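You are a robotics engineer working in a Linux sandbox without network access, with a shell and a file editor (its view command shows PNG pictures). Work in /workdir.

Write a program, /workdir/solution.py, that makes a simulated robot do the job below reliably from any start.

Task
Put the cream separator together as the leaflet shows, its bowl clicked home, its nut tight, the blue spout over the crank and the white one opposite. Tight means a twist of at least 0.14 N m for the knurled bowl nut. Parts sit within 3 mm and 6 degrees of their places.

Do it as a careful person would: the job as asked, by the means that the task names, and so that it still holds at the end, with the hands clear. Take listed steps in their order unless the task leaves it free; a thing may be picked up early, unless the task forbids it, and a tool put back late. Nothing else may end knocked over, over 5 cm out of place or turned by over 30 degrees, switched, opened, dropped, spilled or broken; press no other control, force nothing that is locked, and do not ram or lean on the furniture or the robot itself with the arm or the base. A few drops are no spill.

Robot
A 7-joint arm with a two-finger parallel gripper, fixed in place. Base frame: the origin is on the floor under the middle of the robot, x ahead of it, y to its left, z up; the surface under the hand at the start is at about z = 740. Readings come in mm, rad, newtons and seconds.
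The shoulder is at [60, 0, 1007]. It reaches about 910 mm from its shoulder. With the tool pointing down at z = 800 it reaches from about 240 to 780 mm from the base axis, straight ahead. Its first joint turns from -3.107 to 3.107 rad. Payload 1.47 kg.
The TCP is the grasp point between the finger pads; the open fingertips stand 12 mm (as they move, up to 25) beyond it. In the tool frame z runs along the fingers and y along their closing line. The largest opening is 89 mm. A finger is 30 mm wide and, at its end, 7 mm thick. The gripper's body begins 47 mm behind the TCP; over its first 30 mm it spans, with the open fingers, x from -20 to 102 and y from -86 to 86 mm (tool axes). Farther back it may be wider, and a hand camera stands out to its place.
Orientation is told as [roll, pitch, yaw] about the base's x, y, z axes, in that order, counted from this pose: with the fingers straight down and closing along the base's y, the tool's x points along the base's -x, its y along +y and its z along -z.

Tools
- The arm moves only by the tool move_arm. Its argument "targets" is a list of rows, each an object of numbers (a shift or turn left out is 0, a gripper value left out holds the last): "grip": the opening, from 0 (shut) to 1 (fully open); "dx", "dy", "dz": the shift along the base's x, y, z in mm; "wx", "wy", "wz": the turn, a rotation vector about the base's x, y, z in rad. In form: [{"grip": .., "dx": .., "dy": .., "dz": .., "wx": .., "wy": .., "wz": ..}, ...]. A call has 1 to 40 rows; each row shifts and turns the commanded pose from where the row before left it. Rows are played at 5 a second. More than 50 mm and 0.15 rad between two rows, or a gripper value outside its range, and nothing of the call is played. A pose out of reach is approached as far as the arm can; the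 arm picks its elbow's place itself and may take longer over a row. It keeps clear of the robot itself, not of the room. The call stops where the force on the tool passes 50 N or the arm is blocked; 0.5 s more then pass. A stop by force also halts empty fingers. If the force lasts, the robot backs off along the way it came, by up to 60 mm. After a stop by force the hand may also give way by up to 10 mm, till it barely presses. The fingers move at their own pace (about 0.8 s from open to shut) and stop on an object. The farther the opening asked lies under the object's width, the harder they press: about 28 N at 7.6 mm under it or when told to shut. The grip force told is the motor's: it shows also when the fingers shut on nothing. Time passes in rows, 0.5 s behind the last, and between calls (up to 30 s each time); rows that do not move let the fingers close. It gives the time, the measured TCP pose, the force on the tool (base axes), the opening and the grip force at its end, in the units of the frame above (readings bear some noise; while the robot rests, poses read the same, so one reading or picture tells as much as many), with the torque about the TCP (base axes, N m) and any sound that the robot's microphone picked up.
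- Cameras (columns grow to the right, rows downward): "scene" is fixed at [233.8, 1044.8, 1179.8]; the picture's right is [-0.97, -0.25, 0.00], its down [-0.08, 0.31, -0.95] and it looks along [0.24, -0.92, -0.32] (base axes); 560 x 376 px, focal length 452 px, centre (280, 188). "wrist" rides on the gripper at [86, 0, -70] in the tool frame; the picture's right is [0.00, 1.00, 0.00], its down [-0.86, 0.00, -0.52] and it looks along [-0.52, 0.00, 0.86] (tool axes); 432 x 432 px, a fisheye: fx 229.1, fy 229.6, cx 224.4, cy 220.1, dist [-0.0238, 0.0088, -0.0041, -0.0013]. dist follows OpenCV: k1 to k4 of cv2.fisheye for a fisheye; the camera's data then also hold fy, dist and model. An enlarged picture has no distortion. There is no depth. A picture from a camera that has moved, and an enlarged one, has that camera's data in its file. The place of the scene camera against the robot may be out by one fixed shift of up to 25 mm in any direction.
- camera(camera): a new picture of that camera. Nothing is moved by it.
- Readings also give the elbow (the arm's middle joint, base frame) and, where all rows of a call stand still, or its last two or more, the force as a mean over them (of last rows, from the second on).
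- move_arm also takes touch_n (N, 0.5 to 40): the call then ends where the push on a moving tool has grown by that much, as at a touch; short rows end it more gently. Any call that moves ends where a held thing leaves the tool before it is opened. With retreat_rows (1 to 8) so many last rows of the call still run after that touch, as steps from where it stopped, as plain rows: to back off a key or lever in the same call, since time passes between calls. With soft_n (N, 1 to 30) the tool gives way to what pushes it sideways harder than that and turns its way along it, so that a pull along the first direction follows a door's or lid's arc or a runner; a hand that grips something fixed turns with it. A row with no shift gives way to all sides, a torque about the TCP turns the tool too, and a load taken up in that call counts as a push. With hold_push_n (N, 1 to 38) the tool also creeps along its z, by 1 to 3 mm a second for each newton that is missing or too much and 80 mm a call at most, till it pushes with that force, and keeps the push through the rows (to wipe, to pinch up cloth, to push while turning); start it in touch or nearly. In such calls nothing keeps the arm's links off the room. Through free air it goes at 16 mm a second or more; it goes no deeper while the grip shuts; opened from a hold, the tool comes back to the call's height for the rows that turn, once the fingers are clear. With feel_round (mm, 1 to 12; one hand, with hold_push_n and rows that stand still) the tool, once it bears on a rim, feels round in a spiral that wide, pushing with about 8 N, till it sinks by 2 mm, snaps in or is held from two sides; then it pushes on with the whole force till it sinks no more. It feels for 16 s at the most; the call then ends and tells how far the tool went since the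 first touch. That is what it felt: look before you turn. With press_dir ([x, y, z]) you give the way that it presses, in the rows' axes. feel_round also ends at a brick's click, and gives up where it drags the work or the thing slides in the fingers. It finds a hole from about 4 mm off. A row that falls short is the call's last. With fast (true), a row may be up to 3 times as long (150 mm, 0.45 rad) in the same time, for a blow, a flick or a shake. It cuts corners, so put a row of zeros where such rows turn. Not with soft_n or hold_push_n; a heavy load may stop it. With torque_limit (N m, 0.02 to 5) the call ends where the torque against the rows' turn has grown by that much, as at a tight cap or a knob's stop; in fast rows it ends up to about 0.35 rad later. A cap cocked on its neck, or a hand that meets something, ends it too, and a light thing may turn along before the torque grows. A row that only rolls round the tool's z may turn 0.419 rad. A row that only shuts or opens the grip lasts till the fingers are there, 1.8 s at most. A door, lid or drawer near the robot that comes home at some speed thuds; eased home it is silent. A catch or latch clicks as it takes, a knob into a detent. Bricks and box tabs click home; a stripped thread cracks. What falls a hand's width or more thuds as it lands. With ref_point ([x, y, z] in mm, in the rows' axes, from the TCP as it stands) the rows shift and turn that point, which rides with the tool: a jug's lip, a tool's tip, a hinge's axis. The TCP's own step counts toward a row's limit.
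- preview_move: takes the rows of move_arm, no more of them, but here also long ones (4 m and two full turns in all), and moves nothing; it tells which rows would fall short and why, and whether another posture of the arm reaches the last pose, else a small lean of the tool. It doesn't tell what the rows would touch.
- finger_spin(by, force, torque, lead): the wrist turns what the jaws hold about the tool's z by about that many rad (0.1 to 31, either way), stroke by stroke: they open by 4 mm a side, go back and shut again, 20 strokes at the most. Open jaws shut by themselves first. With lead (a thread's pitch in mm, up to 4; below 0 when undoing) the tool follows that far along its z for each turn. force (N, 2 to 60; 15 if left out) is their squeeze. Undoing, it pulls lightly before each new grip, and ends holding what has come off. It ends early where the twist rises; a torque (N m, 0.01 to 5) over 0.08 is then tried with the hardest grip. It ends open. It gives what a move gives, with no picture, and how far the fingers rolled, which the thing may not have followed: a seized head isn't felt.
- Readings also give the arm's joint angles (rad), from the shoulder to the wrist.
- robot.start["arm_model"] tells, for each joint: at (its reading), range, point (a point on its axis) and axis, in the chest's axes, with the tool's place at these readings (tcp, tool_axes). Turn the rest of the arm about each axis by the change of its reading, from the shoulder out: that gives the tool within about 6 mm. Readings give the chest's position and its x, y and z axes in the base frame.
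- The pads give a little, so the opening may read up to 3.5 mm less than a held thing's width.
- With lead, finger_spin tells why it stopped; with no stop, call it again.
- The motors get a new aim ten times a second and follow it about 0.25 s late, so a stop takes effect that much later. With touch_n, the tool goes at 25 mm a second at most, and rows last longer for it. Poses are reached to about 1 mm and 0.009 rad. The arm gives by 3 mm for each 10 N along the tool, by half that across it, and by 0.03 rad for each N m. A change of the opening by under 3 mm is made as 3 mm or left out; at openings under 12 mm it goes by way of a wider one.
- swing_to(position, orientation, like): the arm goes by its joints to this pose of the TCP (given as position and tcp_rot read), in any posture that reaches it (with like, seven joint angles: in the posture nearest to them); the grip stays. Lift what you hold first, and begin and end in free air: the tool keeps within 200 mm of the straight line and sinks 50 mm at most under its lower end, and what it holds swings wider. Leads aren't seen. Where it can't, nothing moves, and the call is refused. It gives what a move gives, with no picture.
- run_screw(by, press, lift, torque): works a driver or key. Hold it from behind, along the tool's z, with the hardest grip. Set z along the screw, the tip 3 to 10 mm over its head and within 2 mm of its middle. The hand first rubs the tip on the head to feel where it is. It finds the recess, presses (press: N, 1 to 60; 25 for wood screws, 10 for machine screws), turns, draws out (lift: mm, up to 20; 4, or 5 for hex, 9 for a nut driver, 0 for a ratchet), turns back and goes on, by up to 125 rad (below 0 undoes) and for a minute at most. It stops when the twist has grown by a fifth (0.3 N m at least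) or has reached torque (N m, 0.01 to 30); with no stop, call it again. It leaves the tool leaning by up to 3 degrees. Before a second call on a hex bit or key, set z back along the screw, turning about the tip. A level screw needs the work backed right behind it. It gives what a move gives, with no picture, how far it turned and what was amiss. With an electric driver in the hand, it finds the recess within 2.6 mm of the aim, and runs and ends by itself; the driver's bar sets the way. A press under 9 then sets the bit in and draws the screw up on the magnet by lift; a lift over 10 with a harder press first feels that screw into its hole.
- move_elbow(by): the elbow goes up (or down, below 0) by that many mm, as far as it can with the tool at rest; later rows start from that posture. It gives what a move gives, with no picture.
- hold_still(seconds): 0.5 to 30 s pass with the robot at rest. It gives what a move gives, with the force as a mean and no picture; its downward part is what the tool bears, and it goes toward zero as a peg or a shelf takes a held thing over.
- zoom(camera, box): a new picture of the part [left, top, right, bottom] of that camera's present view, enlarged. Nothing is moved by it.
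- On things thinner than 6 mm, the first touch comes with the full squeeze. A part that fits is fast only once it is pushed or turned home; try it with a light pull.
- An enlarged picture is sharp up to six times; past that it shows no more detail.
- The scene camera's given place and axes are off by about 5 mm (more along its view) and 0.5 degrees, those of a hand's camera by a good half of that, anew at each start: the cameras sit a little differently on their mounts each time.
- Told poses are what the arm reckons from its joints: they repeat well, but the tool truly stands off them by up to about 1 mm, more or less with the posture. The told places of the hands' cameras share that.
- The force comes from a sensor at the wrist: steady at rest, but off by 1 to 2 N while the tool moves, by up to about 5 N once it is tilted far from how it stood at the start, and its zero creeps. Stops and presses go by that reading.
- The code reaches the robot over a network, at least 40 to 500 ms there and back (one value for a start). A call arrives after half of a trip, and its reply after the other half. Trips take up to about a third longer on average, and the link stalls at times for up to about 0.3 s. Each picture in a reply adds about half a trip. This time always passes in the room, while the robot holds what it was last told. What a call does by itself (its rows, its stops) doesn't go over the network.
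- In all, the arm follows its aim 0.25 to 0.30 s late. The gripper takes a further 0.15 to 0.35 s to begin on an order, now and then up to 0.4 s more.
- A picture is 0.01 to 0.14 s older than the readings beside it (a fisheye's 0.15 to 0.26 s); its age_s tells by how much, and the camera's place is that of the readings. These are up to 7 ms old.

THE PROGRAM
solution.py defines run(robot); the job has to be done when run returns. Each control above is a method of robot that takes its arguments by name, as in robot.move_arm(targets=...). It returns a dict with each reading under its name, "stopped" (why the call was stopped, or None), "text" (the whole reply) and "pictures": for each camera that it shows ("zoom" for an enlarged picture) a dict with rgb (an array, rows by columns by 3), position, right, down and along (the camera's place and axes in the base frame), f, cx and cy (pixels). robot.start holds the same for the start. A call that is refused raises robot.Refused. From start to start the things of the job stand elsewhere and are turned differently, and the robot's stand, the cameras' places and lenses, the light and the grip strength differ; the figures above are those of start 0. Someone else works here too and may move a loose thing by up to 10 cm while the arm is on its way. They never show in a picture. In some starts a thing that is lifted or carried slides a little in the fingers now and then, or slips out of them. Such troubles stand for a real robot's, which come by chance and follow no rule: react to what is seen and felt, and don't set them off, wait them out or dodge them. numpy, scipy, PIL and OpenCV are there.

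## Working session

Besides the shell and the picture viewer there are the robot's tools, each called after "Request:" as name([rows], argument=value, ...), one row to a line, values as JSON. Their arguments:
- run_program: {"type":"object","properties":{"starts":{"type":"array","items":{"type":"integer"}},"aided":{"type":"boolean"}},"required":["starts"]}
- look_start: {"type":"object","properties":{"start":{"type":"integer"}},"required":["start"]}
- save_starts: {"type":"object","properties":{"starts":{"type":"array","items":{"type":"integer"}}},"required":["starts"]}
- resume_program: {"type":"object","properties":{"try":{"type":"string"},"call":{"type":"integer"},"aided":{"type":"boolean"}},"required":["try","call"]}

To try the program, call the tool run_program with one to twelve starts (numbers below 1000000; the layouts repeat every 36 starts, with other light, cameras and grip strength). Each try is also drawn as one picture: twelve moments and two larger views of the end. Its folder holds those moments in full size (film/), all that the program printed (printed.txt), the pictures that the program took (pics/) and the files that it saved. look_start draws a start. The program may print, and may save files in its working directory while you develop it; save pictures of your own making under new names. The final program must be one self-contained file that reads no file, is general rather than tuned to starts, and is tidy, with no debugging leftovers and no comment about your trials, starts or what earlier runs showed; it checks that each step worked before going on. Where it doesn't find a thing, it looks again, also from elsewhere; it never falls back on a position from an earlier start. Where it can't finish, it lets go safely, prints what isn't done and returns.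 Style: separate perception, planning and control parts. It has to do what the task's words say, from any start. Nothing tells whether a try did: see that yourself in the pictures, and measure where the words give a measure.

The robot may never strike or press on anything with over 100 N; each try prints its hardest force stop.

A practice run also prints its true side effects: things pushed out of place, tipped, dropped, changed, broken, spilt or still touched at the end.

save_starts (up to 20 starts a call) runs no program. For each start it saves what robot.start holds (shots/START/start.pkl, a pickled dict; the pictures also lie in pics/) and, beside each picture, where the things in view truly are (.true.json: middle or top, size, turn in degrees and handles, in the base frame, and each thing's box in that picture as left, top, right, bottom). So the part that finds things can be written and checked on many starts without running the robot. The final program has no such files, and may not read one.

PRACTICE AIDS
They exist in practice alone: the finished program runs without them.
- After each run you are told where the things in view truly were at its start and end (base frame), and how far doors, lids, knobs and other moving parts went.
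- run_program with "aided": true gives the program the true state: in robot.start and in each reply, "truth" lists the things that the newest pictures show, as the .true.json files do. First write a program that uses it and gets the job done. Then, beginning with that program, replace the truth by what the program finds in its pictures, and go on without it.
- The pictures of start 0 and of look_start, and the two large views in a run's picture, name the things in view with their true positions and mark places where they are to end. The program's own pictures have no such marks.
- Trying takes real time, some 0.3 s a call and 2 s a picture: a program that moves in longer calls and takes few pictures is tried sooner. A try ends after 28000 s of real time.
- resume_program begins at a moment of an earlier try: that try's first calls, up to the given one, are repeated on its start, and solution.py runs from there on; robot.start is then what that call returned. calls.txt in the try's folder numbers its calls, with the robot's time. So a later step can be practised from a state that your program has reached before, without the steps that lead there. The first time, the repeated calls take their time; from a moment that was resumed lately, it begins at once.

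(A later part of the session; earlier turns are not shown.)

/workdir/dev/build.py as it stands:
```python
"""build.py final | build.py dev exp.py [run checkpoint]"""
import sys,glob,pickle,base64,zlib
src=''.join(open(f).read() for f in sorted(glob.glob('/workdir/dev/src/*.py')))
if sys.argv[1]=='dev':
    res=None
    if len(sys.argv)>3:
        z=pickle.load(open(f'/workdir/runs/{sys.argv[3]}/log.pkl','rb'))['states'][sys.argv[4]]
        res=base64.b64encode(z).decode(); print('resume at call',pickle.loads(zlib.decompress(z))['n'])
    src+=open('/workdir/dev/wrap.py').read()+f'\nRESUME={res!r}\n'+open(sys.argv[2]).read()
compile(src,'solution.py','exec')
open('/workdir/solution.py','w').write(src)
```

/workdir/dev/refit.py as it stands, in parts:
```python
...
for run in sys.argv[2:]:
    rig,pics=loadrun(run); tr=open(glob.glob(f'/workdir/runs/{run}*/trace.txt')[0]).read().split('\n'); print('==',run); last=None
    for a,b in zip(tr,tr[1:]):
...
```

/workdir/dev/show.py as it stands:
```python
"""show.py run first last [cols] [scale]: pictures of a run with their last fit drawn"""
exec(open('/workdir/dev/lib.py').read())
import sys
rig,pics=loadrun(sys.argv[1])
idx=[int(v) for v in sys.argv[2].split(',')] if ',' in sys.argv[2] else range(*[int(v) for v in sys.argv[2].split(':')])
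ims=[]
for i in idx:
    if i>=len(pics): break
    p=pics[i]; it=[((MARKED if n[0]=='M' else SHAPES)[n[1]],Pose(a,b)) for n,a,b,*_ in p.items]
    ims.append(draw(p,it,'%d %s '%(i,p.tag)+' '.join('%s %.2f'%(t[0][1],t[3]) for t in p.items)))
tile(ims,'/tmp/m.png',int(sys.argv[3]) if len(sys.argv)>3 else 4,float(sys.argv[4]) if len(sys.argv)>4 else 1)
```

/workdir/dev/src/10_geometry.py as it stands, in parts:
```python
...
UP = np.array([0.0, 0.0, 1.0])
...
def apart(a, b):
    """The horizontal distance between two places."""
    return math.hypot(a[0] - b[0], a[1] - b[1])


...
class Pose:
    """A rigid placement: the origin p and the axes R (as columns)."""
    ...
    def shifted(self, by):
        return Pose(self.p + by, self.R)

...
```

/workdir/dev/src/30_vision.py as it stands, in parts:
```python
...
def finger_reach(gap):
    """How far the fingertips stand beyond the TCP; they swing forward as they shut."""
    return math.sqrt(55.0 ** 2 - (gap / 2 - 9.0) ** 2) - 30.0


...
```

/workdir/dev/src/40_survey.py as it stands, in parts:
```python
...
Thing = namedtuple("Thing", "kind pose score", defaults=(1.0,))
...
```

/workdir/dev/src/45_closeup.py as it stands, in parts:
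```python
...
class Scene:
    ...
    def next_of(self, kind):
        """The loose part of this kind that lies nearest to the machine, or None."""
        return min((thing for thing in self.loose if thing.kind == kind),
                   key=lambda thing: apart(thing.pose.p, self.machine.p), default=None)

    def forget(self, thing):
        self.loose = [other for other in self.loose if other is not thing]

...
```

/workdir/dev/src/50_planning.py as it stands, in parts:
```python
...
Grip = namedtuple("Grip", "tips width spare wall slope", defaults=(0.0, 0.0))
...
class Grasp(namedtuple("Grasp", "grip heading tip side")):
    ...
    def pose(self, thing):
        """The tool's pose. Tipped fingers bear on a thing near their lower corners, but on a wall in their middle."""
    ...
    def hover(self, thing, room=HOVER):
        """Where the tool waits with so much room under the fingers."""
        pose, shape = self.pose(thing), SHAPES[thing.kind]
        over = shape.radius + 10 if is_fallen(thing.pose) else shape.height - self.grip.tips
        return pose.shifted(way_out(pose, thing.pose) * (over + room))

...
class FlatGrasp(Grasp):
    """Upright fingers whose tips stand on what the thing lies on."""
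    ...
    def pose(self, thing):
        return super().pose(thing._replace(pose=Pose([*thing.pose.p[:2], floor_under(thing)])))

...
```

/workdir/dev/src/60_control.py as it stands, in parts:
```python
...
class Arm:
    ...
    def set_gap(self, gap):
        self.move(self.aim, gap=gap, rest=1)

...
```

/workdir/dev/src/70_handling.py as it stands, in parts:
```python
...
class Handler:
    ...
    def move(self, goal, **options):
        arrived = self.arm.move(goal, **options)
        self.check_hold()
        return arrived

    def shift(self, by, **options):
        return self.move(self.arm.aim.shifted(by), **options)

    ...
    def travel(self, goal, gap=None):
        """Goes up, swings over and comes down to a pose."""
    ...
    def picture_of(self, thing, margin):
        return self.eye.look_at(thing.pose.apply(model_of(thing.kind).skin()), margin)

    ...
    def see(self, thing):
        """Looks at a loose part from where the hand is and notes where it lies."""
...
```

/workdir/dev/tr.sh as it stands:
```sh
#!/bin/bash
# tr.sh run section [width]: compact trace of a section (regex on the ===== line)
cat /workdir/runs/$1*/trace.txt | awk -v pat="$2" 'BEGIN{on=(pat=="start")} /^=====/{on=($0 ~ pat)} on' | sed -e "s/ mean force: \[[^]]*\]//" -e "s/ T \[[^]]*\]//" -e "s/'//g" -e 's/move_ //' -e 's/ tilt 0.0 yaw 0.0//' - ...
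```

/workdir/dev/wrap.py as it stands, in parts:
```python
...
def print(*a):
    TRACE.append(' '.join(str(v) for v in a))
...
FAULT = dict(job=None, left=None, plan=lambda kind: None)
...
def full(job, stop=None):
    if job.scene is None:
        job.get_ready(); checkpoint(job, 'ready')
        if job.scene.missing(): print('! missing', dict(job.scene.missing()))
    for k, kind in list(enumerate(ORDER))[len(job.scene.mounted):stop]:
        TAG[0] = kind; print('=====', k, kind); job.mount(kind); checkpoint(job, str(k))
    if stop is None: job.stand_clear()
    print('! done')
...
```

View /tmp/m.png

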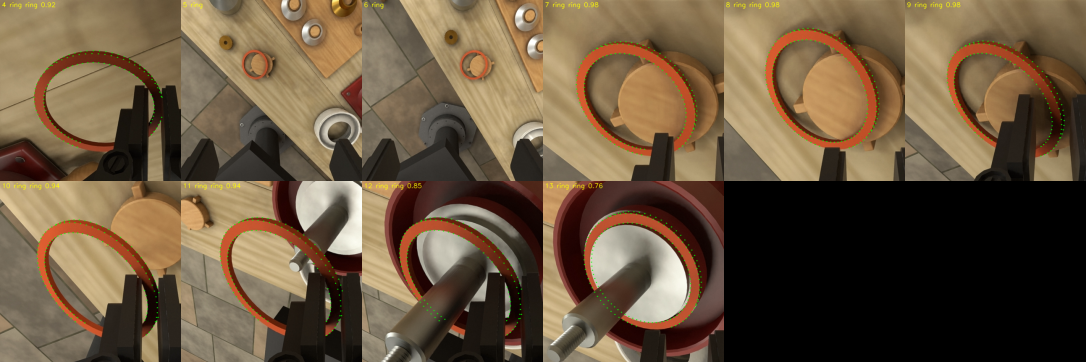

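```bash
cd /workdir
cat > dev/stress.py <<'E'
def experiment(job):
    rng = np.random.default_rng(int(job.arm.pose.p[0] * 10) + 1)
    FAULT['plan'] = lambda kind: rng.uniform(15, 330) if rng.random() < 0.4 else None
    full(job)
E
python3 dev/build.py dev dev/stress.py; cp -r dev/src /tmp/src_bak_049
```

```text
(no output)
```

Request:
run_program(starts=[0,2,3,9])

```text
start 0: the program ran to its end; ended at 1191 s after 578 calls; force stops 0; side effects: sep skim on the floor; picture: runs/050_start0/film.png
truly, at the start (base frame, mm): bowl ring middle [382.0, 241.0, 753.0], turned -85.0 degrees; disc carrier middle [695.0, 445.0, 762.0], turned 166.0 degrees; separator disc middle [489.0, 449.0, 771.0], turned -92.0 degrees; separator disc middle [487.0, 379.0, 771.0], turned -92.0 degrees; separator disc middle [484.0, 309.0, 771.0], turned -92.0 degrees; separator disc middle [481.0, 239.0, 771.0], turned -92.0 degrees; separator disc middle [573.0, 446.0, 771.0], turned -92.0 degrees; separator disc middle [570.0, 376.0, 771.0], turned -92.0 degrees; separator disc middle [568.0, 306.0, 771.0], turned -92.0 degrees; top disc middle [565.0, 236.0, 777.0], turned -92.0 degrees; bowl hood middle [363.0, 513.0, 768.0], turned -34.0 degrees; skim milk spout middle [480.0, -233.0, 764.0], turned 102.0 degrees; cream spout middle [425.0, -469.0, 756.0], turned 175.0 degrees; float chamber middle [663.0, -139.0, 763.0], turned -8.0 degrees; milk float middle [378.0, 12.0, 750.0], turned 79.0 degrees; milk tank middle [714.0, -445.0, 784.0], turned 153.0 degrees
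truly, at the end (base frame, mm): bowl ring middle [530.0, -1.0, 874.0], turned -87.0 degrees; bowl hood middle [530.0, -1.0, 904.0], turned -51.0 degrees; skim milk spout middle [96.0, -299.0, 24.0], turned 50.0 degrees; cream spout middle [425.0, -469.0, 756.0], turned 175.0 degrees; float chamber middle [663.0, -139.0, 763.0], turned -8.0 degrees; milk float middle [378.0, 12.0, 750.0], turned 79.0 degrees; milk tank middle [714.0, -445.0, 784.0], turned 153.0 degrees; tap plug middle [562.0, 166.0, 804.0], turned -92.0 degrees; bowl bottom middle [530.0, 0.0, 904.0], turned 8.0 degrees; disc holder middle [526.0, 308.0, 760.0], turned -92.0 degrees; ring holder middle [381.0, 242.0, 747.0], turned -84.0 degrees
! INJECTED base [663.2, 40.8, 960.6]
! LOST base [663.2  40.8 960.6] ['set_on', 'lower_onto', 'bring_over', 'travel', 'check_hold'] call 49
! INJECTED disc [566.9, 306.7, 907.1]
! LOST disc [566.9 306.7 907.1] ['set_on', 'lower_onto', 'bring_over', 'travel', 'check_hold'] call 209
! INJECTED disc [483.4, 309.6, 970.7]
! LOST disc [483.4 309.6 970.7] ['set_on', 'lower_onto', 'bring_over', 'travel', 'check_hold'] call 256
! INJECTED hood [530.9, 0.5, 991.4]
! LOST hood [530.9   0.5 991.4] ['set_on', 'lower_onto', 'bring_over', 'travel', 'check_hold'] call 445
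! INJECTED nut [790.1, 298.9, 796.6]
! LOST nut [790.1 298.9 796.6] ['set_on', 'pick_up', 'shift', 'move', 'check_hold'] call 458
! INJECTED white spout [429.1, -230.2, 1047.5]
! LOST white spout [ 429.1 -230.2 1047.5] ['set_on', 'lower_onto', 'bring_over', 'travel', 'check_hold'] call 518
! FAILED white spout <run_path>.Trouble: the white spout is not to be seen call 578

start 2: the program ran to its end; ended at 1483 s after 812 calls; force stops 0; side effects: none; picture: runs/050_start2/film.png
truly, at the start (base frame, mm): bowl ring middle [431.0, 266.0, 753.0], turned -93.0 degrees; disc carrier middle [492.0, 16.0, 768.0], turned -153.0 degrees; separator disc middle [613.0, 433.0, 771.0], turned -99.0 degrees; separator disc middle [602.0, 363.0, 771.0], turned -99.0 degrees; separator disc middle [592.0, 294.0, 771.0], turned -99.0 degrees; separator disc middle [581.0, 225.0, 771.0], turned -99.0 degrees; separator disc middle [696.0, 420.0, 771.0], turned -99.0 degrees; separator disc middle [685.0, 351.0, 771.0], turned -99.0 degrees; separator disc middle [675.0, 281.0, 771.0], turned -99.0 degrees; top disc middle [664.0, 212.0, 777.0], turned -99.0 degrees; bowl hood middle [408.0, 376.0, 768.0], turned 5.0 degrees; skim milk spout middle [455.0, -177.0, 764.0], turned 26.0 degrees; cream spout middle [475.0, -456.0, 756.0], turned -74.0 degrees; float chamber middle [661.0, -197.0, 763.0], turned -172.0 degrees; milk float middle [715.0, 37.0, 750.0], turned 169.0 degrees; milk tank middle [690.0, -409.0, 784.0], turned 152.0 degrees
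truly, at the end (base frame, mm): skim milk spout middle [580.0, 34.0, 892.0], turned -90.0 degrees; cream spout middle [581.0, -35.0, 922.0], turned -89.0 degrees; float chamber middle [581.0, 0.0, 955.0], turned -153.0 degrees; milk tank middle [581.0, 0.0, 1015.0], turned -146.0 degrees; tap plug middle [580.0, 0.0, 1035.0], turned -84.0 degrees
! SLID ring d [ 0.04 -0.79 -1.5 ] w [ 3.37 -1.21  0.52] share 0.88 world [416.16 268.06 812.18] tilt 13.8 yaw 1.0
! INJECTED disc [580.1, -0.7, 951.3]
! LOST disc [580.1  -0.7 951.3] ['set_on', 'lower_onto', 'bring_over', 'sink_to', 'shift', 'move', 'check_hold'] call 186
! OFF disc [-0.52  1.06 -2.92] tilt 4.1 yaw -0.0 share 0.38
! OFF disc [-3.95 -0.32 23.15] tilt 23.5 yaw -0.9 share 0.81
! INJECTED disc [602.7, 363.5, 1003.1]
! LOST disc [ 602.7  363.5 1003.1] ['set_on', 'lower_onto', 'bring_over', 'travel', 'check_hold'] call 265
! INJECTED disc [606.8, 360.6, 1001.0]
! LOST disc [ 606.8  360.6 1001. ] ['set_on', 'lower_onto', 'bring_over', 'travel', 'check_hold'] call 375
! INJECTED top disc [664.8, 211.4, 1019.1]
! LOST top disc [ 664.8  211.4 1019.1] ['set_on', 'lower_onto', 'bring_over', 'travel', 'check_hold'] call 481
! LOST top disc [764.19 186.5  751.77] ['set_on', 'pick_up', 'hover_over', 'see'] call 492
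! INJECTED top disc [753.2, 193.0, 856.7]
! LOST top disc [753.2 193.  856.7] ['set_on', 'lower_onto', 'target_on', 'put_aside', 'shift', 'move', 'check_hold'] call 517
! LOST top disc [468.34 505.01 755.12] ['set_on', 'lower_onto', 'target_on'] call 545
! LOST top disc [467.29 512.31 740.  ] ['set_on', 'pick_up', 'reach_round', 'see'] call 562
! done

start 3: the program ran to its end; ended at 377 s after 192 calls; force stops 1, the hardest at 50 N; side effects: none; picture: runs/050_start3/film.png
truly, at the start (base frame, mm): bowl ring middle [497.0, 127.0, 753.0], turned -79.0 degrees; disc carrier middle [766.0, 314.0, 762.0], turned 119.0 degrees; separator disc middle [603.0, 345.0, 771.0], turned -90.0 degrees; separator disc middle [603.0, 275.0, 771.0], turned -90.0 degrees; separator disc middle [603.0, 205.0, 771.0], turned -90.0 degrees; separator disc middle [603.0, 135.0, 771.0], turned -90.0 degrees; separator disc middle [687.0, 345.0, 771.0], turned -90.0 degrees; separator disc middle [687.0, 275.0, 771.0], turned -90.0 degrees; separator disc middle [687.0, 205.0, 771.0], turned -90.0 degrees; top disc middle [687.0, 135.0, 777.0], turned -90.0 degrees; bowl hood middle [457.0, 337.0, 768.0], turned 180.0 degrees; skim milk spout middle [494.0, -168.0, 764.0], turned -79.0 degrees; cream spout middle [459.0, -516.0, 756.0], turned -96.0 degrees; float chamber middle [750.0, -261.0, 763.0], turned 3.0 degrees; milk float middle [797.0, -10.0, 750.0], turned -3.0 degrees; milk tank middle [650.0, -490.0, 784.0], turned -163.0 degrees
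truly, at the end (base frame, mm): bowl ring middle [630.0, -101.0, 874.0], turned -101.0 degrees; disc carrier middle [648.0, 237.0, 774.0], turned 104.0 degrees; separator disc middle [603.0, 345.0, 771.0], turned -90.0 degrees; separator disc middle [645.0, 276.0, 765.0], turned -93.0 degrees; separator disc middle [603.0, 205.0, 771.0], turned -90.0 degrees; separator disc middle [603.0, 135.0, 771.0], turned -90.0 degrees; separator disc middle [687.0, 345.0, 771.0], turned -90.0 degrees; separator disc middle [689.0, 275.0, 771.0], turned -91.0 degrees; separator disc middle [687.0, 205.0, 771.0], turned -90.0 degrees; top disc middle [687.0, 135.0, 777.0], turned -90.0 degrees; bowl hood middle [457.0, 337.0, 768.0], turned 180.0 degrees; skim milk spout middle [494.0, -168.0, 764.0], turned -79.0 degrees; cream spout middle [459.0, -516.0, 756.0], turned -96.0 degrees; float chamber middle [750.0, -261.0, 763.0], turned 3.0 degrees; milk float middle [797.0, -10.0, 750.0], turned -3.0 degrees; milk tank middle [650.0, -490.0, 784.0], turned -163.0 degrees
! INJECTED carrier [626.2, 251.8, 1027.0]
! LOST carrier [ 626.2  251.8 1027. ] ['set_on', 'lower_onto', 'bring_over', 'travel', 'check_hold'] call 127
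! LOST carrier [356. 155. 740.] ['set_on', 'pick_up', 'hover_over', 'see'] call 136
! LOST carrier [368.16 396.4  765.2 ] ['set_on', 'pick_up', 'hover_over', 'see'] call 146
! LOST carrier [308.17  71.51 762.69] ['set_on', 'pick_up', 'hover_over', 'see'] call 156
! LOST carrier [344.73  63.84 764.19] ['set_on', 'pick_up', 'hover_over', 'see'] call 166
! LOST carrier [358.24 335.62 765.72] ['set_on', 'pick_up', 'hover_over', 'see'] call 176
! LOST carrier [328.29  37.59 764.38] ['set_on', 'pick_up', 'hover_over', 'see'] call 186
! FAILED carrier <run_path>.Trouble: the carrier could not be put in its place call 192

start 9: the program ran to its end; ended at 682 s after 360 calls; force stops 0; side effects: none; picture: runs/050_start9/film.png
truly, at the start (base frame, mm): bowl ring middle [363.0, 318.0, 753.0], turned -115.0 degrees; disc carrier middle [706.0, 464.0, 762.0], turned 91.0 degrees; separator disc middle [534.0, 541.0, 771.0], turned -102.0 degrees; separator disc middle [519.0, 473.0, 771.0], turned -102.0 degrees; separator disc middle [505.0, 404.0, 771.0], turned -102.0 degrees; separator disc middle [490.0, 336.0, 771.0], turned -102.0 degrees; separator disc middle [616.0, 524.0, 771.0], turned -102.0 degrees; separator disc middle [601.0, 456.0, 771.0], turned -102.0 degrees; separator disc middle [587.0, 387.0, 771.0], turned -102.0 degrees; top disc middle [572.0, 319.0, 777.0], turned -102.0 degrees; bowl hood middle [335.0, 484.0, 768.0], turned -93.0 degrees; skim milk spout middle [419.0, -110.0, 764.0], turned -77.0 degrees; cream spout middle [433.0, -393.0, 756.0], turned 56.0 degrees; float chamber middle [595.0, -125.0, 763.0], turned -21.0 degrees; milk float middle [724.0, 367.0, 750.0], turned -171.0 degrees; milk tank middle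 [689.0, -372.0, 784.0], turned -94.0 degrees
truly, at the end (base frame, mm): bowl ring middle [530.0, 99.0, 874.0], turned -164.0 degrees; disc carrier middle [530.0, 100.0, 899.0], turned 65.0 degrees; separator disc middle [534.0, 541.0, 771.0], turned -102.0 degrees; separator disc middle [519.0, 473.0, 771.0], turned -102.0 degrees; separator disc middle [530.0, 100.0, 892.0], turned -131.0 degrees; separator disc middle [530.0, 100.0, 886.0], turned -131.0 degrees; separator disc middle [616.0, 524.0, 771.0], turned -102.0 degrees; separator disc middle [549.0, 411.0, 758.0], turned -92.0 degrees; separator disc middle [531.0, 100.0, 889.0], turned -124.0 degrees; top disc middle [572.0, 319.0, 777.0], turned -102.0 degrees; bowl hood middle [335.0, 484.0, 768.0], turned -93.0 degrees; skim milk spout middle [419.0, -110.0, 764.0], turned -77.0 degrees; cream spout middle [433.0, -393.0, 756.0], turned 56.0 degrees; float chamber middle [595.0, -125.0, 763.0], turned -21.0 degrees; milk float middle [724.0, 367.0, 750.0], turned -171.0 degrees; milk tank middle [689.0, -372.0, 784.0], turned -94.0 degrees
! INJECTED disc [529.8, 100.8, 925.1]
! LOST disc [529.8 100.8 925.1] ['set_on', 'lower_onto', 'sink_to', 'shift', 'move', 'check_hold'] call 161
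! INJECTED disc [534.0, 399.7, 1002.5]
! LOST disc [ 534.   399.7 1002.5] ['set_on', 'lower_onto', 'bring_over', 'travel', 'check_hold'] call 234
! LOST disc [547.3 413.4 782.3] ['set_on', 'pick_up', 'shift', 'move', 'check_hold'] call 252
! LOST disc [548.2 414.6 786.7] ['set_on', 'pick_up', 'shift', 'move', 'check_hold'] call 272
! LOST disc [548.9 413.8 788.7] ['set_on', 'pick_up', 'shift', 'move', 'check_hold'] call 292
! LOST disc [547.45 413.06 752.  ] ['set_on', 'pick_up', '_shut', 'shut_on'] call 313
! LOST disc [548.9 414.2 787. ] ['set_on', 'pick_up', 'shift', 'move', 'check_hold'] call 333
! LOST disc [549.2 412.7 787.9] ['set_on', 'pick_up', 'shift', 'move', 'check_hold'] call 353
! FAILED disc <run_path>.Trouble: the disc could not be put in its place call 360
```

```bash
cd /workdir; for f in runs/0[34]*/trace.txt runs/050*/trace.txt; do grep -H -B3 "left the tool" $f | grep -v "picture" | sed -e "s/ mean force: \[[^]]*\]//" -e "s/ T \[[^]]*\]//" -e "s/'//g" -e 's/\/trace.txt//' | cut -c1-150 | tail -12; done 2>/dev/null | grep -B2 "left the\|the held" | grep -v INJ | head -90
```

```text
runs/036_start1- #85 move_ {d: [0.0, 0.0, 0.0], g: 66.0} t127 [406.5, 219.6, 767.2] F [0.1, -0.2, 0.6] gap 70.1 9.3
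runs/036_start1- #86 move_ {d: [-0.5, 2.4, 3.4]} t128 [406.5, 221.4, 770.9] F [0.2, 0.0, 0.2] gap 68.8 5.3 
runs/036_start1: #87 move_ {d: [-2.1, 10.8, 0.0]} t130 [404.4, 232.3, 772.2] F [0.9, -0.3, 2.6] gap 65.9 0.8 stopped in row 3: the held thing left the
--
runs/040_start6- #134 move_ {d: [0.0, 0.0, 0.0], g: 0.0} t241 [493.0, 35.1, 792.7] F [-0.1, -0.4, 0.7] gap 24.7 27.7
runs/040_start6- #135 move_ {touch_n: 15, d: [0.0, 0.0, 25.0]} t243 [493.1, 35.5, 817.5] F [0.2, 0.0, 0.4] gap 24.3 0.0 
runs/040_start6: #136 move_ {d: [0.0, 0.0, 35.0]} t244 [492.9, 35.3, 826.4] F [0.0, 0.0, 0.5] gap 0.0 18.7 stopped in row 1: the held thing left the t
--
runs/041_start1- #82 move_ {d: [0.0, 0.0, 0.0], g: 66.0} t132 [406.3, 219.9, 767.6] F [0.0, -0.1, 0.9] gap 70.1 9.0
runs/041_start1- #83 move_ {d: [-0.5, 2.4, 3.4]} t133 [406.6, 221.3, 770.9] F [0.4, 0.0, 0.1] gap 68.8 5.7 
runs/041_start1: #84 move_ {d: [-3.0, 15.2, 0.0]} t134 [403.7, 233.8, 770.9] F [0.2, -0.1, -0.3] gap 65.9 0.1 stopped in row 4: the held thing left th
--
runs/041_start1- #100 move_ {d: [0.0, 0.0, 0.0], g: 66.0} t153 [405.2, 227.6, 767.8] F [0.2, 0.0, 0.7] gap 69.4 8.8
runs/041_start1- #101 move_ {d: [-0.2, 2.4, 3.5]} t154 [405.8, 229.6, 771.6] F [0.2, 0.0, 0.2] gap 68.8 6.4 
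runs/041_start1: #102 move_ {d: [-1.4, 15.4, -0.0]} t156 [404.2, 245.6, 772.4] F [1.3, -0.6, 2.3] gap 66.6 1.0 stopped in row 4: the held thing left t
runs/041_start8- #46 move_ {d: [0.0, 0.0, 35.0]} t96 [355.0, 176.4, 845.0] F [-0.1, 0.3, -1.9] gap 18.1 28.3 
runs/041_start8-HELD base d [ 0.1  -0.94 -0.82] w [ 0.06 -0.05 -0.  ] share 0.85 world [354.98 176.48 800.48] tilt 0.1 yaw 0.1
runs/041_start8: #48 move_ {d: [0.0, 0.0, 115.5]} t99 [355.9, 176.2, 960.9] F [-0.3, -0.2, -0.1] gap 0.0 22.1 stopped in row 3: the held thing left th
--
runs/041_start8- #102 move_ {d: [0.0, 0.0, 0.0], g: 66.0} t184 [346.3, 328.4, 767.7] F [-0.2, -0.4, -0.4] gap 69.9 10.5
runs/041_start8- #103 move_ {d: [-2.4, -0.1, 3.5]} t185 [344.1, 328.3, 771.1] F [-0.1, -0.2, -0.3] gap 69.5 10.1 
runs/041_start8: #104 move_ {d: [-15.5, -0.8, 0.0]} t187 [328.0, 327.8, 771.0] F [-0.2, -0.2, -0.5] gap 69.2 8.3 stopped in row 4: the held thing left
--
runs/043_start7- #170 move_ {d: [0.0, 0.0, 0.0], g: 52.0} t256 [636.1, -99.6, 762.9] F [-0.6, 0.2, 2.7] gap 54.5 16.2
runs/043_start7-!   shut 52 tips 741.0 F [-0.6  0.2  2.7] gap 54.5 16.2
runs/043_start7: #171 move_ {d: [0.0, 0.0, 12.0]} t257 [634.9, -99.4, 767.6] F [-0.1, 0.1, 0.1] gap 47.5 0.0 stopped in row 4: the held thing left the
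--
runs/043_start7- #190 move_ {d: [0.0, 0.0, 0.0], g: 52.0} t282 [638.0, -100.2, 763.0] F [-4.7, 0.5, 13.4] gap 53.5 18.0
runs/043_start7-!   shut 52 tips 740.9 F [-4.7  0.5 13.4] gap 53.5 18.0
runs/043_start7: #191 move_ {d: [0.0, 0.0, 19.0]} t285 [636.7, -100.0, 773.3] F [0.0, 0.0, 0.0] gap 60.4 1.4 stopped in row 10: the held thing left th
--
runs/050_start2- #186 move_ {d: [0.0, 0.0, -28.4]} t308 [580.1, -0.7, 951.3] F [-0.2, 0.3, 0.3] gap 17.7 28.0
runs/050_start2-! LOST disc [580.1  -0.7 951.3] [set_on, lower_onto, bring_over, sink_to, shift, move, check_hold] call 186
runs/050_start2: #187 move_ {d: [0.0, 0.0, 50.0]} t309 [581.1, -0.5, 1002.8] F [-0.3, 0.2, 0.5] gap 0.0 23.0 stopped in row 2: the held thing left the
runs/050_start9- #291 move_ {d: [0.0, 0.0, 6.0]} t552 [549.0, 415.5, 777.1] F [-0.7, -0.1, 5.0] gap 51.1 14.9 
runs/050_start9: #292 move_ {touch_n: 15, d: [0.0, 0.0, 25.0]} t554 [548.9, 413.8, 788.7] F [0.1, -0.8, -0.3] gap 58.8 0.0 stopped in row 4: the held 
--
runs/050_start9- #331 move_ {d: [0.0, 0.0, 0.0], g: 49.0} t631 [550.2, 415.6, 774.5] F [-2.3, -3.1, 10.1] gap 53.6 18.0
runs/050_start9- #332 move_ {d: [0.0, 0.0, 6.0]} t633 [549.9, 416.1, 776.9] F [-0.6, 0.2, 4.8] gap 51.4 15.4 
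runs/050_start9: #333 move_ {touch_n: 15, d: [0.0, 0.0, 25.0]} t635 [548.9, 414.2, 787.0] F [-0.1, -0.2, -0.1] gap 49.2 0.0 stopped in row 3: the held
--
runs/050_start9- #351 move_ {d: [0.0, 0.0, 0.0], g: 49.0} t668 [550.1, 413.5, 774.6] F [-1.6, -1.0, 9.3] gap 52.9 17.2
runs/050_start9- #352 move_ {d: [0.0, 0.0, 6.0]} t669 [550.1, 413.4, 774.7] F [0.3, 0.0, 2.5] gap 52.9 17.0 
runs/050_start9: #353 move_ {touch_n: 15, d: [0.0, 0.0, 25.0]} t670 [549.2, 412.7, 787.9] F [0.0, -0.4, 0.1] gap 48.8 0.0 stopped in row 4: the held t
```

```bash
cd /workdir; dev/tr.sh 050_start3 carrier 170 | grep -v "^ #.*swing" | head -70
```

```text
===== 2 carrier
GRASP carrier heading -0.08 (out 0.42) tip 0.30 side 0
 #112 {d: [0.0, 0.0, 61.0]} t216 [619.6, -157.8, 1013.2] F [0.3, -0.9, 0.0] gap 14.4 0.1 stops so far: 1, the hardest at 50 N
 #114 {d: [0.0, 0.0, 0.0], g: 40.6} t220 [626.1, 252.6, 1009.1] F [0.0, 0.0, 0.4] gap 40.3 0.1 | stops so far: 1, the hardest at 50 N
 #115 {d: [138.1, 61.6, -106.3]} t222 [764.8, 314.2, 904.6] F [-0.3, -0.2, 0.7] gap 40.3 0.1 stops so far: 1, the hardest at 50 N
 #116 {d: [0.0, 0.0, -35.4]} t224 [764.0, 314.1, 866.9] F [0.0, -0.4, -0.2] gap 40.3 0.1 stops so far: 1, the hardest at 50 N
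p34 SEE carrier [765.9  313.83 740.  ] moved [-0.1  -0.17  0.  ] share 0.83
 #118 {d: [-0.1, -0.2, -43.0]} t226 [764.4, 313.7, 824.5] F [-0.2, 0.0, 0.8] gap 40.3 0.0 stops so far: 1, the hardest at 50 N
 #119 {touch_n: 4, d: [0.0, 0.0, -38.0]} t229 [764.8, 313.8, 786.4] F [-0.2, 0.0, 0.8] gap 40.3 0.1 stops so far: 1, the hardest at 50 N
p35 SEE carrier [765.88 314.11 740.  ] moved [-0.02  0.28  0.  ] share 0.84
 #121 {d: [0.0, 0.0, 0.0], g: 0.0} t232 [764.6, 313.8, 786.2] F [-0.5, -0.1, 0.7] gap 25.0 27.6 | stops so far: 1, the hardest at 50 N
 #122 {touch_n: 15, d: [0.0, 0.0, 25.0]} t234 [763.9, 313.8, 810.5] F [-0.3, -0.4, 0.0] gap 25.0 28.0 stops so far: 1, the hardest at 50 N
 #123 {d: [0.0, 0.0, 35.0]} t235 [764.4, 313.7, 843.9] F [-0.3, -0.1, 0.1] gap 25.0 28.0 stops so far: 1, the hardest at 50 N
p36 HELD carrier d [ 0.19  0.4  -0.77] w [-0.33 -0.02  0.61] share 0.81 world [765.79 313.69 798.38] tilt 0.1 yaw -0.6
 #125 {d: [0.0, 0.0, 45.2]} t239 [764.1, 313.4, 891.1] F [-0.4, -0.4, 0.1] gap 25.0 28.3 stops so far: 1, the hardest at 50 N
! INJECTED carrier [626.2, 251.8, 1027.0]
 #127 {d: [-137.9, -61.5, 135.7]} t243 [626.2, 251.8, 1027.0] F [-0.2, -0.2, 0.3] gap 0.0 22.4 | stops so far: 1, the hardest at 50 N
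! LOST carrier [ 626.2  251.8 1027. ] [set_on, lower_onto, bring_over, travel, check_hold] call 127
 #129 {d: [0.0, 0.0, 0.0], g: 88.8} t247 [553.8, 162.8, 1060.8] F [-0.2, -0.3, 0.6] gap 89.0 0.1 | stops so far: 1, the hardest at 50 N
p37  #131 swing {} t250 [511.8, 256.6, 1059.5] F [-0.4, -0.6, 0.6] gap 89.0 0.1 stops so far: 1, the hardest at 50 N
p38 SURVEY {carrier: 1, disc: 1, plug: 1} -> disc [644 276  25] t0 0.35; plug [687  65  12] t0 0.34; carrier [356 155   0] t0 0.26
GRASP carrier heading 0.48 (out 0.48) tip 0.00 side 0
 #134 {d: [0.0, 0.0, 0.0], g: 40.6} t260 [356.2, 155.2, 994.0] F [0.2, -0.1, -0.1] gap 40.6 0.1 | stops so far: 1, the hardest at 50 N
 #135 {d: [0.0, 0.0, -129.9]} t262 [356.1, 155.6, 864.4] F [-0.1, -0.2, -0.1] gap 40.6 0.0 stops so far: 1, the hardest at 50 N
p39 SEE carrier [346.13 146.26 740.  ] moved [-9.87 -8.74  0.  ] share 0.24
! LOST carrier [356. 155. 740.] [set_on, pick_up, hover_over, see] call 136
 #137 {d: [0.0, 0.0, 130.0]} t265 [355.8, 154.7, 994.4] F [0.0, 0.1, -0.1] gap 40.6 0.1 stops so far: 1, the hardest at 50 N
 #139 {d: [0.0, 0.0, 0.0], g: 88.8} t269 [439.9, 153.7, 1060.3] F [-0.1, 0.2, 0.1] gap 89.0 0.0 | stops so far: 1, the hardest at 50 N
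p40  #141 swing {} t272 [403.1, 225.2, 1060.1] F [-0.2, -0.1, 0.0] gap 89.0 0.0 stops so far: 1, the hardest at 50 N
p41 SURVEY {carrier: 1} -> carrier [368 396  25] t107 0.41
GRASP carrier heading -3.14 (out 0.91) tip 0.30 side 0
 #144 {d: [0.0, 0.0, 0.0], g: 40.6} t282 [392.7, 395.8, 997.5] F [0.3, -0.2, -0.8] gap 40.6 0.0 | stops so far: 1, the hardest at 50 N
 #145 {d: [0.0, 0.0, -127.9]} t284 [392.6, 396.6, 869.6] F [0.5, 0.0, -1.0] gap 40.6 0.1 stops so far: 1, the hardest at 50 N
p42 SEE carrier [356.98 408.62 761.85] tilt 110.0 yaw -179.9 moved [-11.18  12.22  -3.35] share 0.24
! LOST carrier [368.16 396.4  765.2 ] [set_on, pick_up, hover_over, see] call 146
 #147 {d: [0.0, 0.0, 128.0]} t287 [392.3, 395.9, 998.4] F [0.5, 0.0, -1.0] gap 40.6 0.1 stops so far: 1, the hardest at 50 N
 #149 {d: [0.0, 0.0, 0.0], g: 88.8} t293 [343.0, 296.9, 1060.3] F [-0.4, -0.4, 0.2] gap 89.0 0.1 | stops so far: 1, the hardest at 50 N
p43  #151 swing {} t295 [277.9, 347.5, 1060.2] F [0.0, -0.8, 0.2] gap 89.0 0.0 stops so far: 1, the hardest at 50 N
p44 SURVEY {carrier: 1} -> carrier [308  72  23] t103 0.28
GRASP carrier heading 6.27 (out 0.28) tip 0.00 side 0
 #154 {d: [0.0, 0.0, 0.0], g: 40.6} t302 [335.6, 71.1, 994.3] F [-0.1, 0.0, -0.4] gap 40.6 0.0 | stops so far: 1, the hardest at 50 N
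 #155 {d: [0.0, 0.0, -126.6]} t304 [335.7, 71.1, 867.7] F [0.0, 0.2, 0.0] gap 40.6 0.1 stops so far: 1, the hardest at 50 N
p45 SEE carrier [316.11  64.33 763.34] tilt 102.9 yaw -179.9 moved [ 7.95 -7.18  0.65] share 0.31
! LOST carrier [308.17  71.51 762.69] [set_on, pick_up, hover_over, see] call 156
 #157 {d: [0.0, 0.0, 126.6]} t307 [335.7, 71.7, 994.9] F [0.0, -0.2, -0.5] gap 40.6 0.1 stops so far: 1, the hardest at 50 N
 #159 {d: [0.0, 0.0, 0.0], g: 88.8} t310 [463.9, 73.6, 1060.6] F [-0.2, -0.2, 0.0] gap 89.0 0.1 | stops so far: 1, the hardest at 50 N
p46  #161 swing {} t313 [440.5, 152.7, 1060.4] F [-0.4, -0.3, 0.3] gap 89.0 0.2 stops so far: 1, the hardest at 50 N
p47 SURVEY {carrier: 1} -> carrier [345  64  24] t105 0.26
GRASP carrier heading -1.50 (out 0.22) tip 1.08 side 0
 #164 {d: [0.0, 0.0, 0.0], g: 40.6} t322 [342.0, 104.1, 1001.1] F [1.2, 0.9, -0.4] gap 40.3 0.0 | stops so far: 1, the hardest at 50 N
 #165 {d: [0.0, 0.0, -135.4]} t324 [342.0, 104.3, 865.1] F [1.4, 1.1, -0.6] gap 40.3 0.1 stops so far: 1, the hardest at 50 N
p48 SEE carrier [328.79  52.24 763.33] tilt 108.5 yaw 1.1 moved [-15.94 -11.6   -0.86] share 0.45
! LOST carrier [344.73  63.84 764.19] [set_on, pick_up, hover_over, see] call 166
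 #167 {d: [0.0, 0.0, 135.5]} t328 [341.6, 104.3, 1000.5] F [0.9, 0.9, -0.4] gap 40.3 0.0 stops so far: 1, the hardest at 50 N
 #169 {d: [0.0, 0.0, 0.0], g: 88.8} t334 [467.5, 49.3, 1059.5] F [-0.1, -0.1, -0.1] gap 89.0 0.1 | stops so far: 1, the hardest at 50 N
p49  #171 swing {} t336 [449.4, 129.5, 1059.6] F [0.3, -0.2, 0.3] gap 89.0 0.1 stops so far: 1, the hardest at 50 N
p50 SURVEY {carrier: 1} -> carrier [358 336  26] t110 0.24
GRASP carrier heading 2.89 (out 0.84) tip 0.30 side 0
 #174 {d: [0.0, 0.0, 0.0], g: 40.6} t345 [381.9, 329.9, 997.5] F [0.4, -0.2, -0.7] gap 40.3 0.1 | stops so far: 1, the hardest at 50 N
 #175 {d: [0.0, 0.0, -128.7]} t347 [382.2, 329.9, 868.8] F [0.6, 0.0, -0.9] gap 40.3 0.0 stops so far: 1, the hardest at 50 N
p51 SEE carrier [350.09 319.65 775.25] tilt 126.1 yaw 123.6 moved [ -8.15 -15.96   9.53] share 0.24
! LOST carrier [358.24 335.62 765.72] [set_on, pick_up, hover_over, see] call 176
 #177 {d: [0.0, 0.0, 128.8]} t350 [380.7, 329.7, 997.4] F [0.3, -0.2, -0.5] gap 40.3 0.1 stops so far: 1, the hardest at 50 N
 #179 {d: [0.0, 0.0, 0.0], g: 88.8} t355 [361.8, 277.9, 1059.6] F [-0.2, -0.3, -0.2] gap 89.0 0.2 | stops so far: 1, the hardest at 50 N
p52  #181 swing {} t357 [300.3, 332.1, 1059.7] F [0.1, -0.3, 0.0] gap 89.0 0.0 stops so far: 1, the hardest at 50 N
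p53 SURVEY {carrier: 1} -> carrier [328  38  24] t104 0.28
GRASP carrier heading 6.28 (out 0.14) tip 0.00 side 0
 #184 {d: [0.0, 0.0, 0.0], g: 40.6} t365 [355.5, 37.1, 993.1] F [0.1, 0.0, -0.1] gap 40.0 0.1 | stops so far: 1, the hardest at 50 N
 #185 {d: [0.0, 0.0, -125.4]} t367 [355.8, 37.5, 868.4] F [0.0, -0.1, 0.0] gap 40.0 0.0 stops so far: 1, the hardest at 50 N
p54 SEE carrier [344.49  43.94 771.73] tilt 107.7 yaw 165.7 moved [16.2   6.35  7.35] share 0.47
```

```bash
cd /workdir; sed -i 's/| cut -c1-${3:-200}/| sed -e "s\/|\\? *stops so far.*\/\/" | cut -c1-${3:-200}/' dev/tr.sh; grep -n -m1 -B12 -A6 "stops so far" runs/050_start3/trace.txt | sed -e "s/ mean force: \[[^]]*\]//" -e "s/'//g" | cut -c1-330; python3 dev/show.py 050_start3 37,38,39,42,45,48 3 0.8
```

```text
65-HELD base d [ 0.01 -0.01  0.01] w [0.02 0.05 0.  ] share 0.85 world [ 629.81 -100.22  888.3 ] tilt 0.3 yaw -10.0
66- #55 move_ {touch_n: 3, d: [0.0, 0.0, -14.3]} t122 [630.1, -100.6, 918.4] F [1.2, -0.4, -2.1] T [0.01, -0.06, 0.01] gap 17.3 27.8 
67- #56 move_ {touch_n: 3, d: [0.0, 0.0, -12.0]} t124 [630.1, -100.4, 909.6] F [-0.2, -0.4, -1.3] T [0.07, -0.04, 0.01] gap 17.3 27.7 stopped in row 6: TOUCH
68- #57 move_ {d: [0.0, 0.0, 0.0], g: 33.2} t126 [630.2, -100.4, 909.6] F [-0.2, -0.4, 0.3] T [0.06, -0.04, 0.01] gap 32.6 0.0
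69- #58 move_ {d: [0.8, -0.1, 113.0]} t128 [631.0, -100.5, 1023.1] F [0.1, 0.2, 0.2] T [-0.02, 0.01, 0.0] gap 32.6 0.0 
70- #59 picture 22
71-ON base [0.35 0.34 0.55] tilt 0.1 yaw 0.0 share 0.83
72- #60 swing {} t130 [630.1, -99.6, 1028.2] F [0.0, -0.1, -0.1] T [0.02, 0.0, 0.0] gap 32.6 0.0 
73- #61 move_ {d: [0.0, 0.0, 0.0], g: 39.8} t131 [630.1, -99.7, 1028.3] F [0.1, 0.1, 0.1] T [0.0, 0.01, 0.0] gap 39.7 0.0
74- #62 move_ {d: [0.0, 0.0, -43.0]} t132 [629.6, -99.9, 985.8] F [-0.1, 0.0, 0.1] T [0.01, -0.03, 0.0] gap 40.0 0.0 
75- #63 move_ {touch_n: 4, d: [0.0, 0.0, -75.0]} t136 [630.3, -100.0, 910.1] F [0.0, 0.0, -0.1] T [0.0, -0.01, 0.0] gap 39.7 0.1 
76- #64 move_ {d: [0.0, 0.0, 0.0], g: 0.0} t138 [630.2, -100.0, 910.4] F [0.0, -0.2, 0.2] T [0.02, -0.01, 0.0] gap 17.3 27.8
77: #65 move_ {touch_n: 33, d: [-3.9, 0.7, -40.0]} t142 [630.4, -100.1, 907.9] F [-2.7, -0.2, 1.3] T [-0.07, 0.06, 0.02] gap 17.3 28.1 heard: snap | stops so far: 1, the hardest at 50 N | stopped in row 13: the force on the tool passed its limit at 50 N (the readings are from after the stop); the commanded pose is now the measur
78- #66 move_ {touch_n: 6, d: [0.0, 0.0, 10.0]} t144 [630.4, -100.1, 907.9] F [-2.9, -0.7, 0.1] T [0.03, -0.01, -0.01] gap 17.3 28.3 stops so far: 1, the hardest at 50 N | stopped in row 7: TOUCH
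79- #67 move_ {d: [0.0, 0.0, 0.0], g: 33.2} t145 [630.7, -100.1, 908.4] F [-0.1, -0.1, 0.2] T [0.02, -0.03, 0.0] gap 32.6 0.1 | stops so far: 1, the hardest at 50 N
80- #68 move_ {d: [-1.1, 0.7, 113.0]} t147 [629.4, -99.5, 1020.8] F [0.4, -0.1, -0.2] T [0.02, 0.05, 0.0] gap 32.6 0.0 stops so far: 1, the hardest at 50 N
81- #69 picture 23
82-ON base [0.07 0.41 0.76] tilt 0.0 yaw 0.0 share 0.85
83- #70 hold_ {seconds: 0.5} t149 [629.6, -99.5, 1021.2] F [0.1, -0.2, 0.0] T [0.03, 0.02, 0.0] gap 32.6 0.1 | stops so far: 1, the hardest at 50 N
```

View /tmp/m.png

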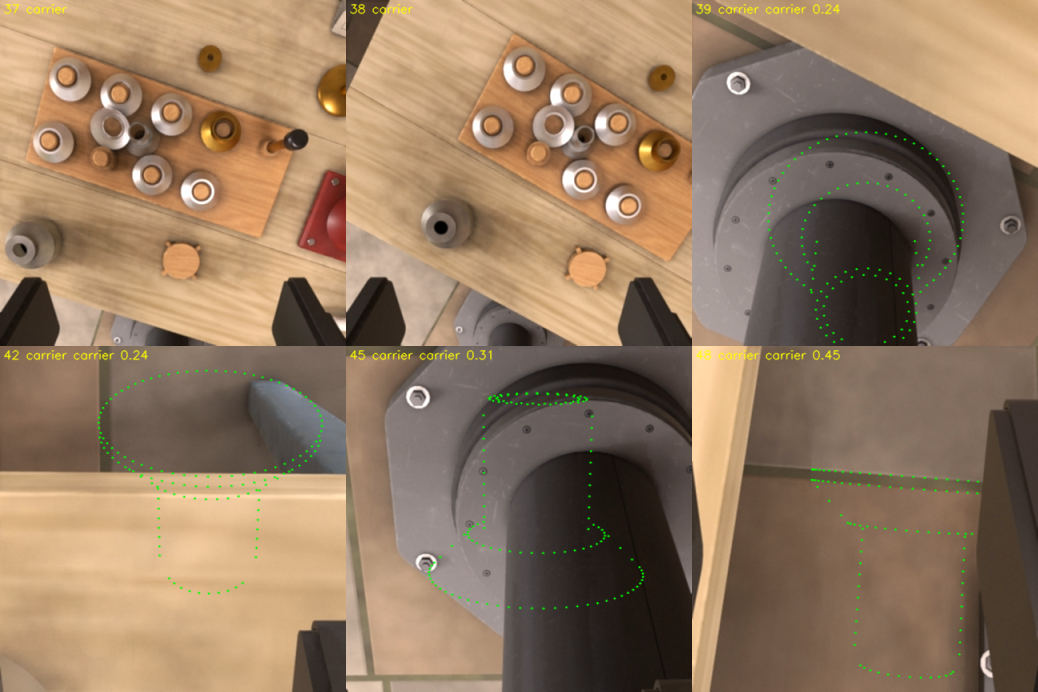

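```bash
cd /workdir; dev/tr.sh 050_start9 "=== 6 disc" 170 | grep -v "^ #.*swing" | awk '/INJECTED/{on=1} on' | head -48; grep -n "picture" runs/050_start9/trace.txt | awk '$2>="#234" && $2<="#255"' | head
```

```text
! INJECTED disc [534.0, 399.7, 1002.5]
 #234 {d: [-67.2, -56.6, 120.1]} t436 [534.0, 399.7, 1002.5] F [0.0, -0.4, 0.0] gap 0.0 22.9
! LOST disc [ 534.   399.7 1002.5] [set_on, lower_onto, bring_over, travel, check_hold] call 234
 #236 {d: [0.0, 0.0, 0.0], g: 88.8} t442 [488.6, 293.6, 1059.9] F [-0.2, -0.4, 0.4] gap 88.8 0.0
p65  #238 swing {} t445 [422.0, 373.0, 1059.7] F [-0.1, -0.8, 0.0] gap 88.8 0.0 
p66 SURVEY {disc: 1} -> disc [547 414  12] t0 0.28
GRASP disc heading -0.30 (out 0.70) tip 0.00 side 0
 #241 {d: [0.0, 0.0, 0.0], g: 60.0} t454 [532.2, 402.1, 993.3] F [-0.5, -0.2, 0.1] gap 59.9 0.0
 #242 {d: [14.6, 12.4, 0.0]} t456 [546.7, 413.9, 994.3] F [-0.2, -0.4, 0.0] gap 59.9 0.1 
 #243 {d: [0.0, 0.0, -152.3]} t458 [546.9, 414.4, 841.4] F [0.0, -0.2, 0.1] gap 59.9 0.1 
p67 SEE disc [546.92 413.78 752.  ] moved [-0.08 -0.22  0.  ] share 0.86
 #245 {d: [-0.1, -0.2, -43.0]} t461 [546.8, 414.2, 798.1] F [-0.3, -0.5, -0.5] gap 59.9 0.0 
 #246 {touch_n: 4, d: [0.0, 0.0, -24.0]} t463 [547.5, 414.4, 774.6] F [0.0, -0.4, 0.2] gap 59.9 0.0 
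p68 SEE disc [546.86 413.83 752.  ] moved [-0.06  0.04  0.  ] share 0.77
 #248 {touch_n: 2, d: [0.0, 0.0, -6.0]} t465 [547.5, 414.7, 773.1] F [0.1, -0.2, 0.8] gap 59.9 0.1 TOUCH
 #249 {d: [0.0, 0.0, -6.0]} t467 [547.5, 414.9, 772.8] F [-1.8, -2.1, 8.9] gap 60.7 2.2 
 #250 {d: [0.0, 0.0, 0.0], g: 49.0} t469 [547.9, 414.1, 774.4] F [-2.5, -2.9, 10.6] gap 54.8 16.1
 #251 {d: [0.0, 0.0, 6.0]} t471 [548.0, 414.0, 777.6] F [-0.8, -1.2, 5.7] gap 50.7 6.9 
 #252 {touch_n: 15, d: [0.0, 0.0, 25.0]} t472 [547.3, 413.4, 782.3] F [-0.3, -0.6, 0.2] gap 48.8 0.1 the held thing left the tool; the commanded pose is now the measured 
! LOST disc [547.3 413.4 782.3] [set_on, pick_up, shift, move, check_hold] call 252
 #253 {d: [0.0, 0.0, 211.1]} t475 [547.0, 412.9, 992.8] F [-0.1, -0.4, -0.6] gap 48.8 0.1 
 #254 {d: [-14.5, -12.3, 0.0]} t476 [532.3, 400.7, 992.8] F [0.3, -0.5, 0.0] gap 48.8 0.0 
 #256 {d: [0.0, 0.0, 0.0], g: 88.8} t481 [503.8, 306.2, 1059.6] F [-0.1, -0.5, 0.0] gap 88.8 0.1
p69  #258 swing {} t484 [433.8, 388.9, 1059.8] F [-0.1, -0.6, 0.4] gap 88.8 0.2 
p70 SURVEY {disc: 1} -> disc [547 415  12] t0 0.29
GRASP disc heading 2.71 (out 0.71) tip 0.00 side 0
 #261 {d: [0.0, 0.0, 0.0], g: 60.0} t495 [532.0, 402.1, 993.5] F [-0.2, -0.2, 0.2] gap 59.6 0.1
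 #262 {d: [15.1, 12.9, 0.0]} t497 [547.1, 415.4, 994.2] F [-0.5, -0.4, 0.4] gap 59.6 0.1 
 #263 {d: [0.0, 0.0, -152.3]} t499 [547.7, 415.5, 840.0] F [-0.2, -0.4, 0.0] gap 59.6 0.0 
p71 SEE disc [547.91 414.3  752.  ] moved [ 0.91 -0.7   0.  ] share 0.82
 #265 {d: [0.9, -0.7, -43.0]} t502 [548.8, 414.1, 798.0] F [0.0, -0.2, 0.3] gap 59.6 0.1 
 #266 {touch_n: 4, d: [0.0, 0.0, -24.0]} t504 [548.6, 414.7, 773.5] F [0.2, -0.3, 0.0] gap 59.6 0.1 
p72 SEE disc [548.08 414.35 752.  ] moved [0.18 0.05 0.  ] share 0.85
 #268 {touch_n: 2, d: [0.0, 0.0, -6.0]} t506 [548.5, 414.9, 773.4] F [0.1, -0.2, 0.3] gap 59.6 0.0 TOUCH
 #269 {d: [0.0, 0.0, -6.0]} t508 [548.5, 415.1, 773.1] F [-2.1, -2.3, 8.8] gap 60.7 2.3 
 #270 {d: [0.0, 0.0, 0.0], g: 49.0} t510 [549.4, 415.5, 774.5] F [-1.2, -0.9, 9.3] gap 54.0 17.6
 #271 {d: [0.0, 0.0, 6.0]} t512 [549.3, 416.7, 777.3] F [-0.8, 0.1, 5.3] gap 51.4 14.5 
 #272 {touch_n: 15, d: [0.0, 0.0, 25.0]} t513 [548.2, 414.6, 786.7] F [0.0, -0.4, 0.0] gap 51.4 1.3 the held thing left the tool; the commanded pose is now the measured o
! LOST disc [548.2 414.6 786.7] [set_on, pick_up, shift, move, check_hold] call 272
 #273 {d: [0.0, 0.0, 206.6]} t515 [547.2, 414.2, 992.2] F [-0.1, -0.2, -0.2] gap 49.2 0.1 
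 #274 {d: [-15.6, -13.3, 0.0]} t517 [532.8, 401.3, 992.9] F [0.1, -0.2, 0.3] gap 49.2 0.0 
 #276 {d: [0.0, 0.0, 0.0], g: 88.8} t522 [504.8, 307.5, 1059.8] F [0.3, -0.3, -0.3] gap 88.8 0.1
p73  #278 swing {} t525 [435.7, 388.5, 1059.6] F [-0.2, -0.7, -0.3] gap 88.8 0.0 
p74 SURVEY {disc: 1} -> disc [548 415  12] t0 0.28
GRASP disc heading 2.70 (out 0.70) tip 0.00 side 0
 #281 {d: [0.0, 0.0, 0.0], g: 60.0} t536 [532.7, 401.8, 993.3] F [0.2, -0.5, -0.3] gap 59.9 0.0
 #282 {d: [15.7, 13.3, 0.0]} t537 [548.1, 415.4, 993.3] F [0.0, -0.4, -0.1] gap 59.9 0.0 
 #283 {d: [0.0, 0.0, -152.3]} t539 [547.4, 414.4, 841.0] F [-0.3, -0.6, -0.5] gap 59.9 0.0 
25: #24 picture 11
314: #237 picture 65
316: #239 picture 66
323: #244 picture 67
327: #247 picture 68
```

```bash
cd /workdir; cat > dev/exp8.py <<'E'
def tips(arm): return arm.pose.p[2] - finger_reach(arm.gap)
def experiment(job):
    hand, scene, arm = job.hand, job.scene, job.arm
    arm.aim = arm.pose
    scene.forget(scene.next_of('disc') if False else min([t for t in scene.loose if t.kind == 'disc'], key=lambda t: apart(t.pose.p, [601, 456])))
    thing = Thing('disc', Pose([547, 414, 752.])); scene.loose.append(thing)
    for heading in (-0.3, 1.3):
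        for press, to, tip in ((12, 49, 0), (12, 52.5, 0), (18, 49, 0), (6, 52.5, 0), (6, 49, 0.5), (6, 49, 0.85), (12, 52.5, 0.85)):
            print('===== press', press, to, tip)
            hand.grasp = g = FlatGrasp(Grip(1e-6 if tip else 0, 54, 6), heading, tip, 0)
            off = Pose([0, 0, 0]) if not tip else Pose(g.pose(thing).R[:, 0] * 7 + UP * 7 * math.sin(tip))
            hand.travel(g.hover(thing), 60); thing, _ = hand.see(thing)
            goal = g.pose(thing).shifted(off.p * [1, 1, 0])
            hand.move(goal.shifted(UP * 25))
            hand.move(goal.shifted(-UP * 8), step=2, touch_n=2)
            hand.shift(-UP * press, step=2)
            a = 'tips %.1f F %.1f' % (tips(arm), arm.force[2])
            arm.set_gap(to)
            b = 'shut F %.1f gap %.1f %.0fN' % (arm.force[2], arm.gap, arm.reply['grasp_force'])
            arm.shift(UP * press, step=3)
            c = 'eased %.1f' % arm.gap
            arm.shift(UP * 25, step=5); arm.shift(UP * 30); arm.shift(-UP * 30)
            print('!', heading, press, to, tip, '|', a, b, c, 'lifted %.1f %.0fN' % (arm.gap, arm.reply['grasp_force']), 'HELD' if arm.reply['grasp_force'] > 5 else '-')
            hand.picture_of(thing, 14)
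            arm.shift(-UP * 40, step=4, touch_n=2); arm.set_gap(60); arm.shift(UP * 70)
            thing, _ = hand.see(thing)
E
python3 dev/build.py dev dev/exp8.py 050_start9 5
```

```text
resume at call 218
```

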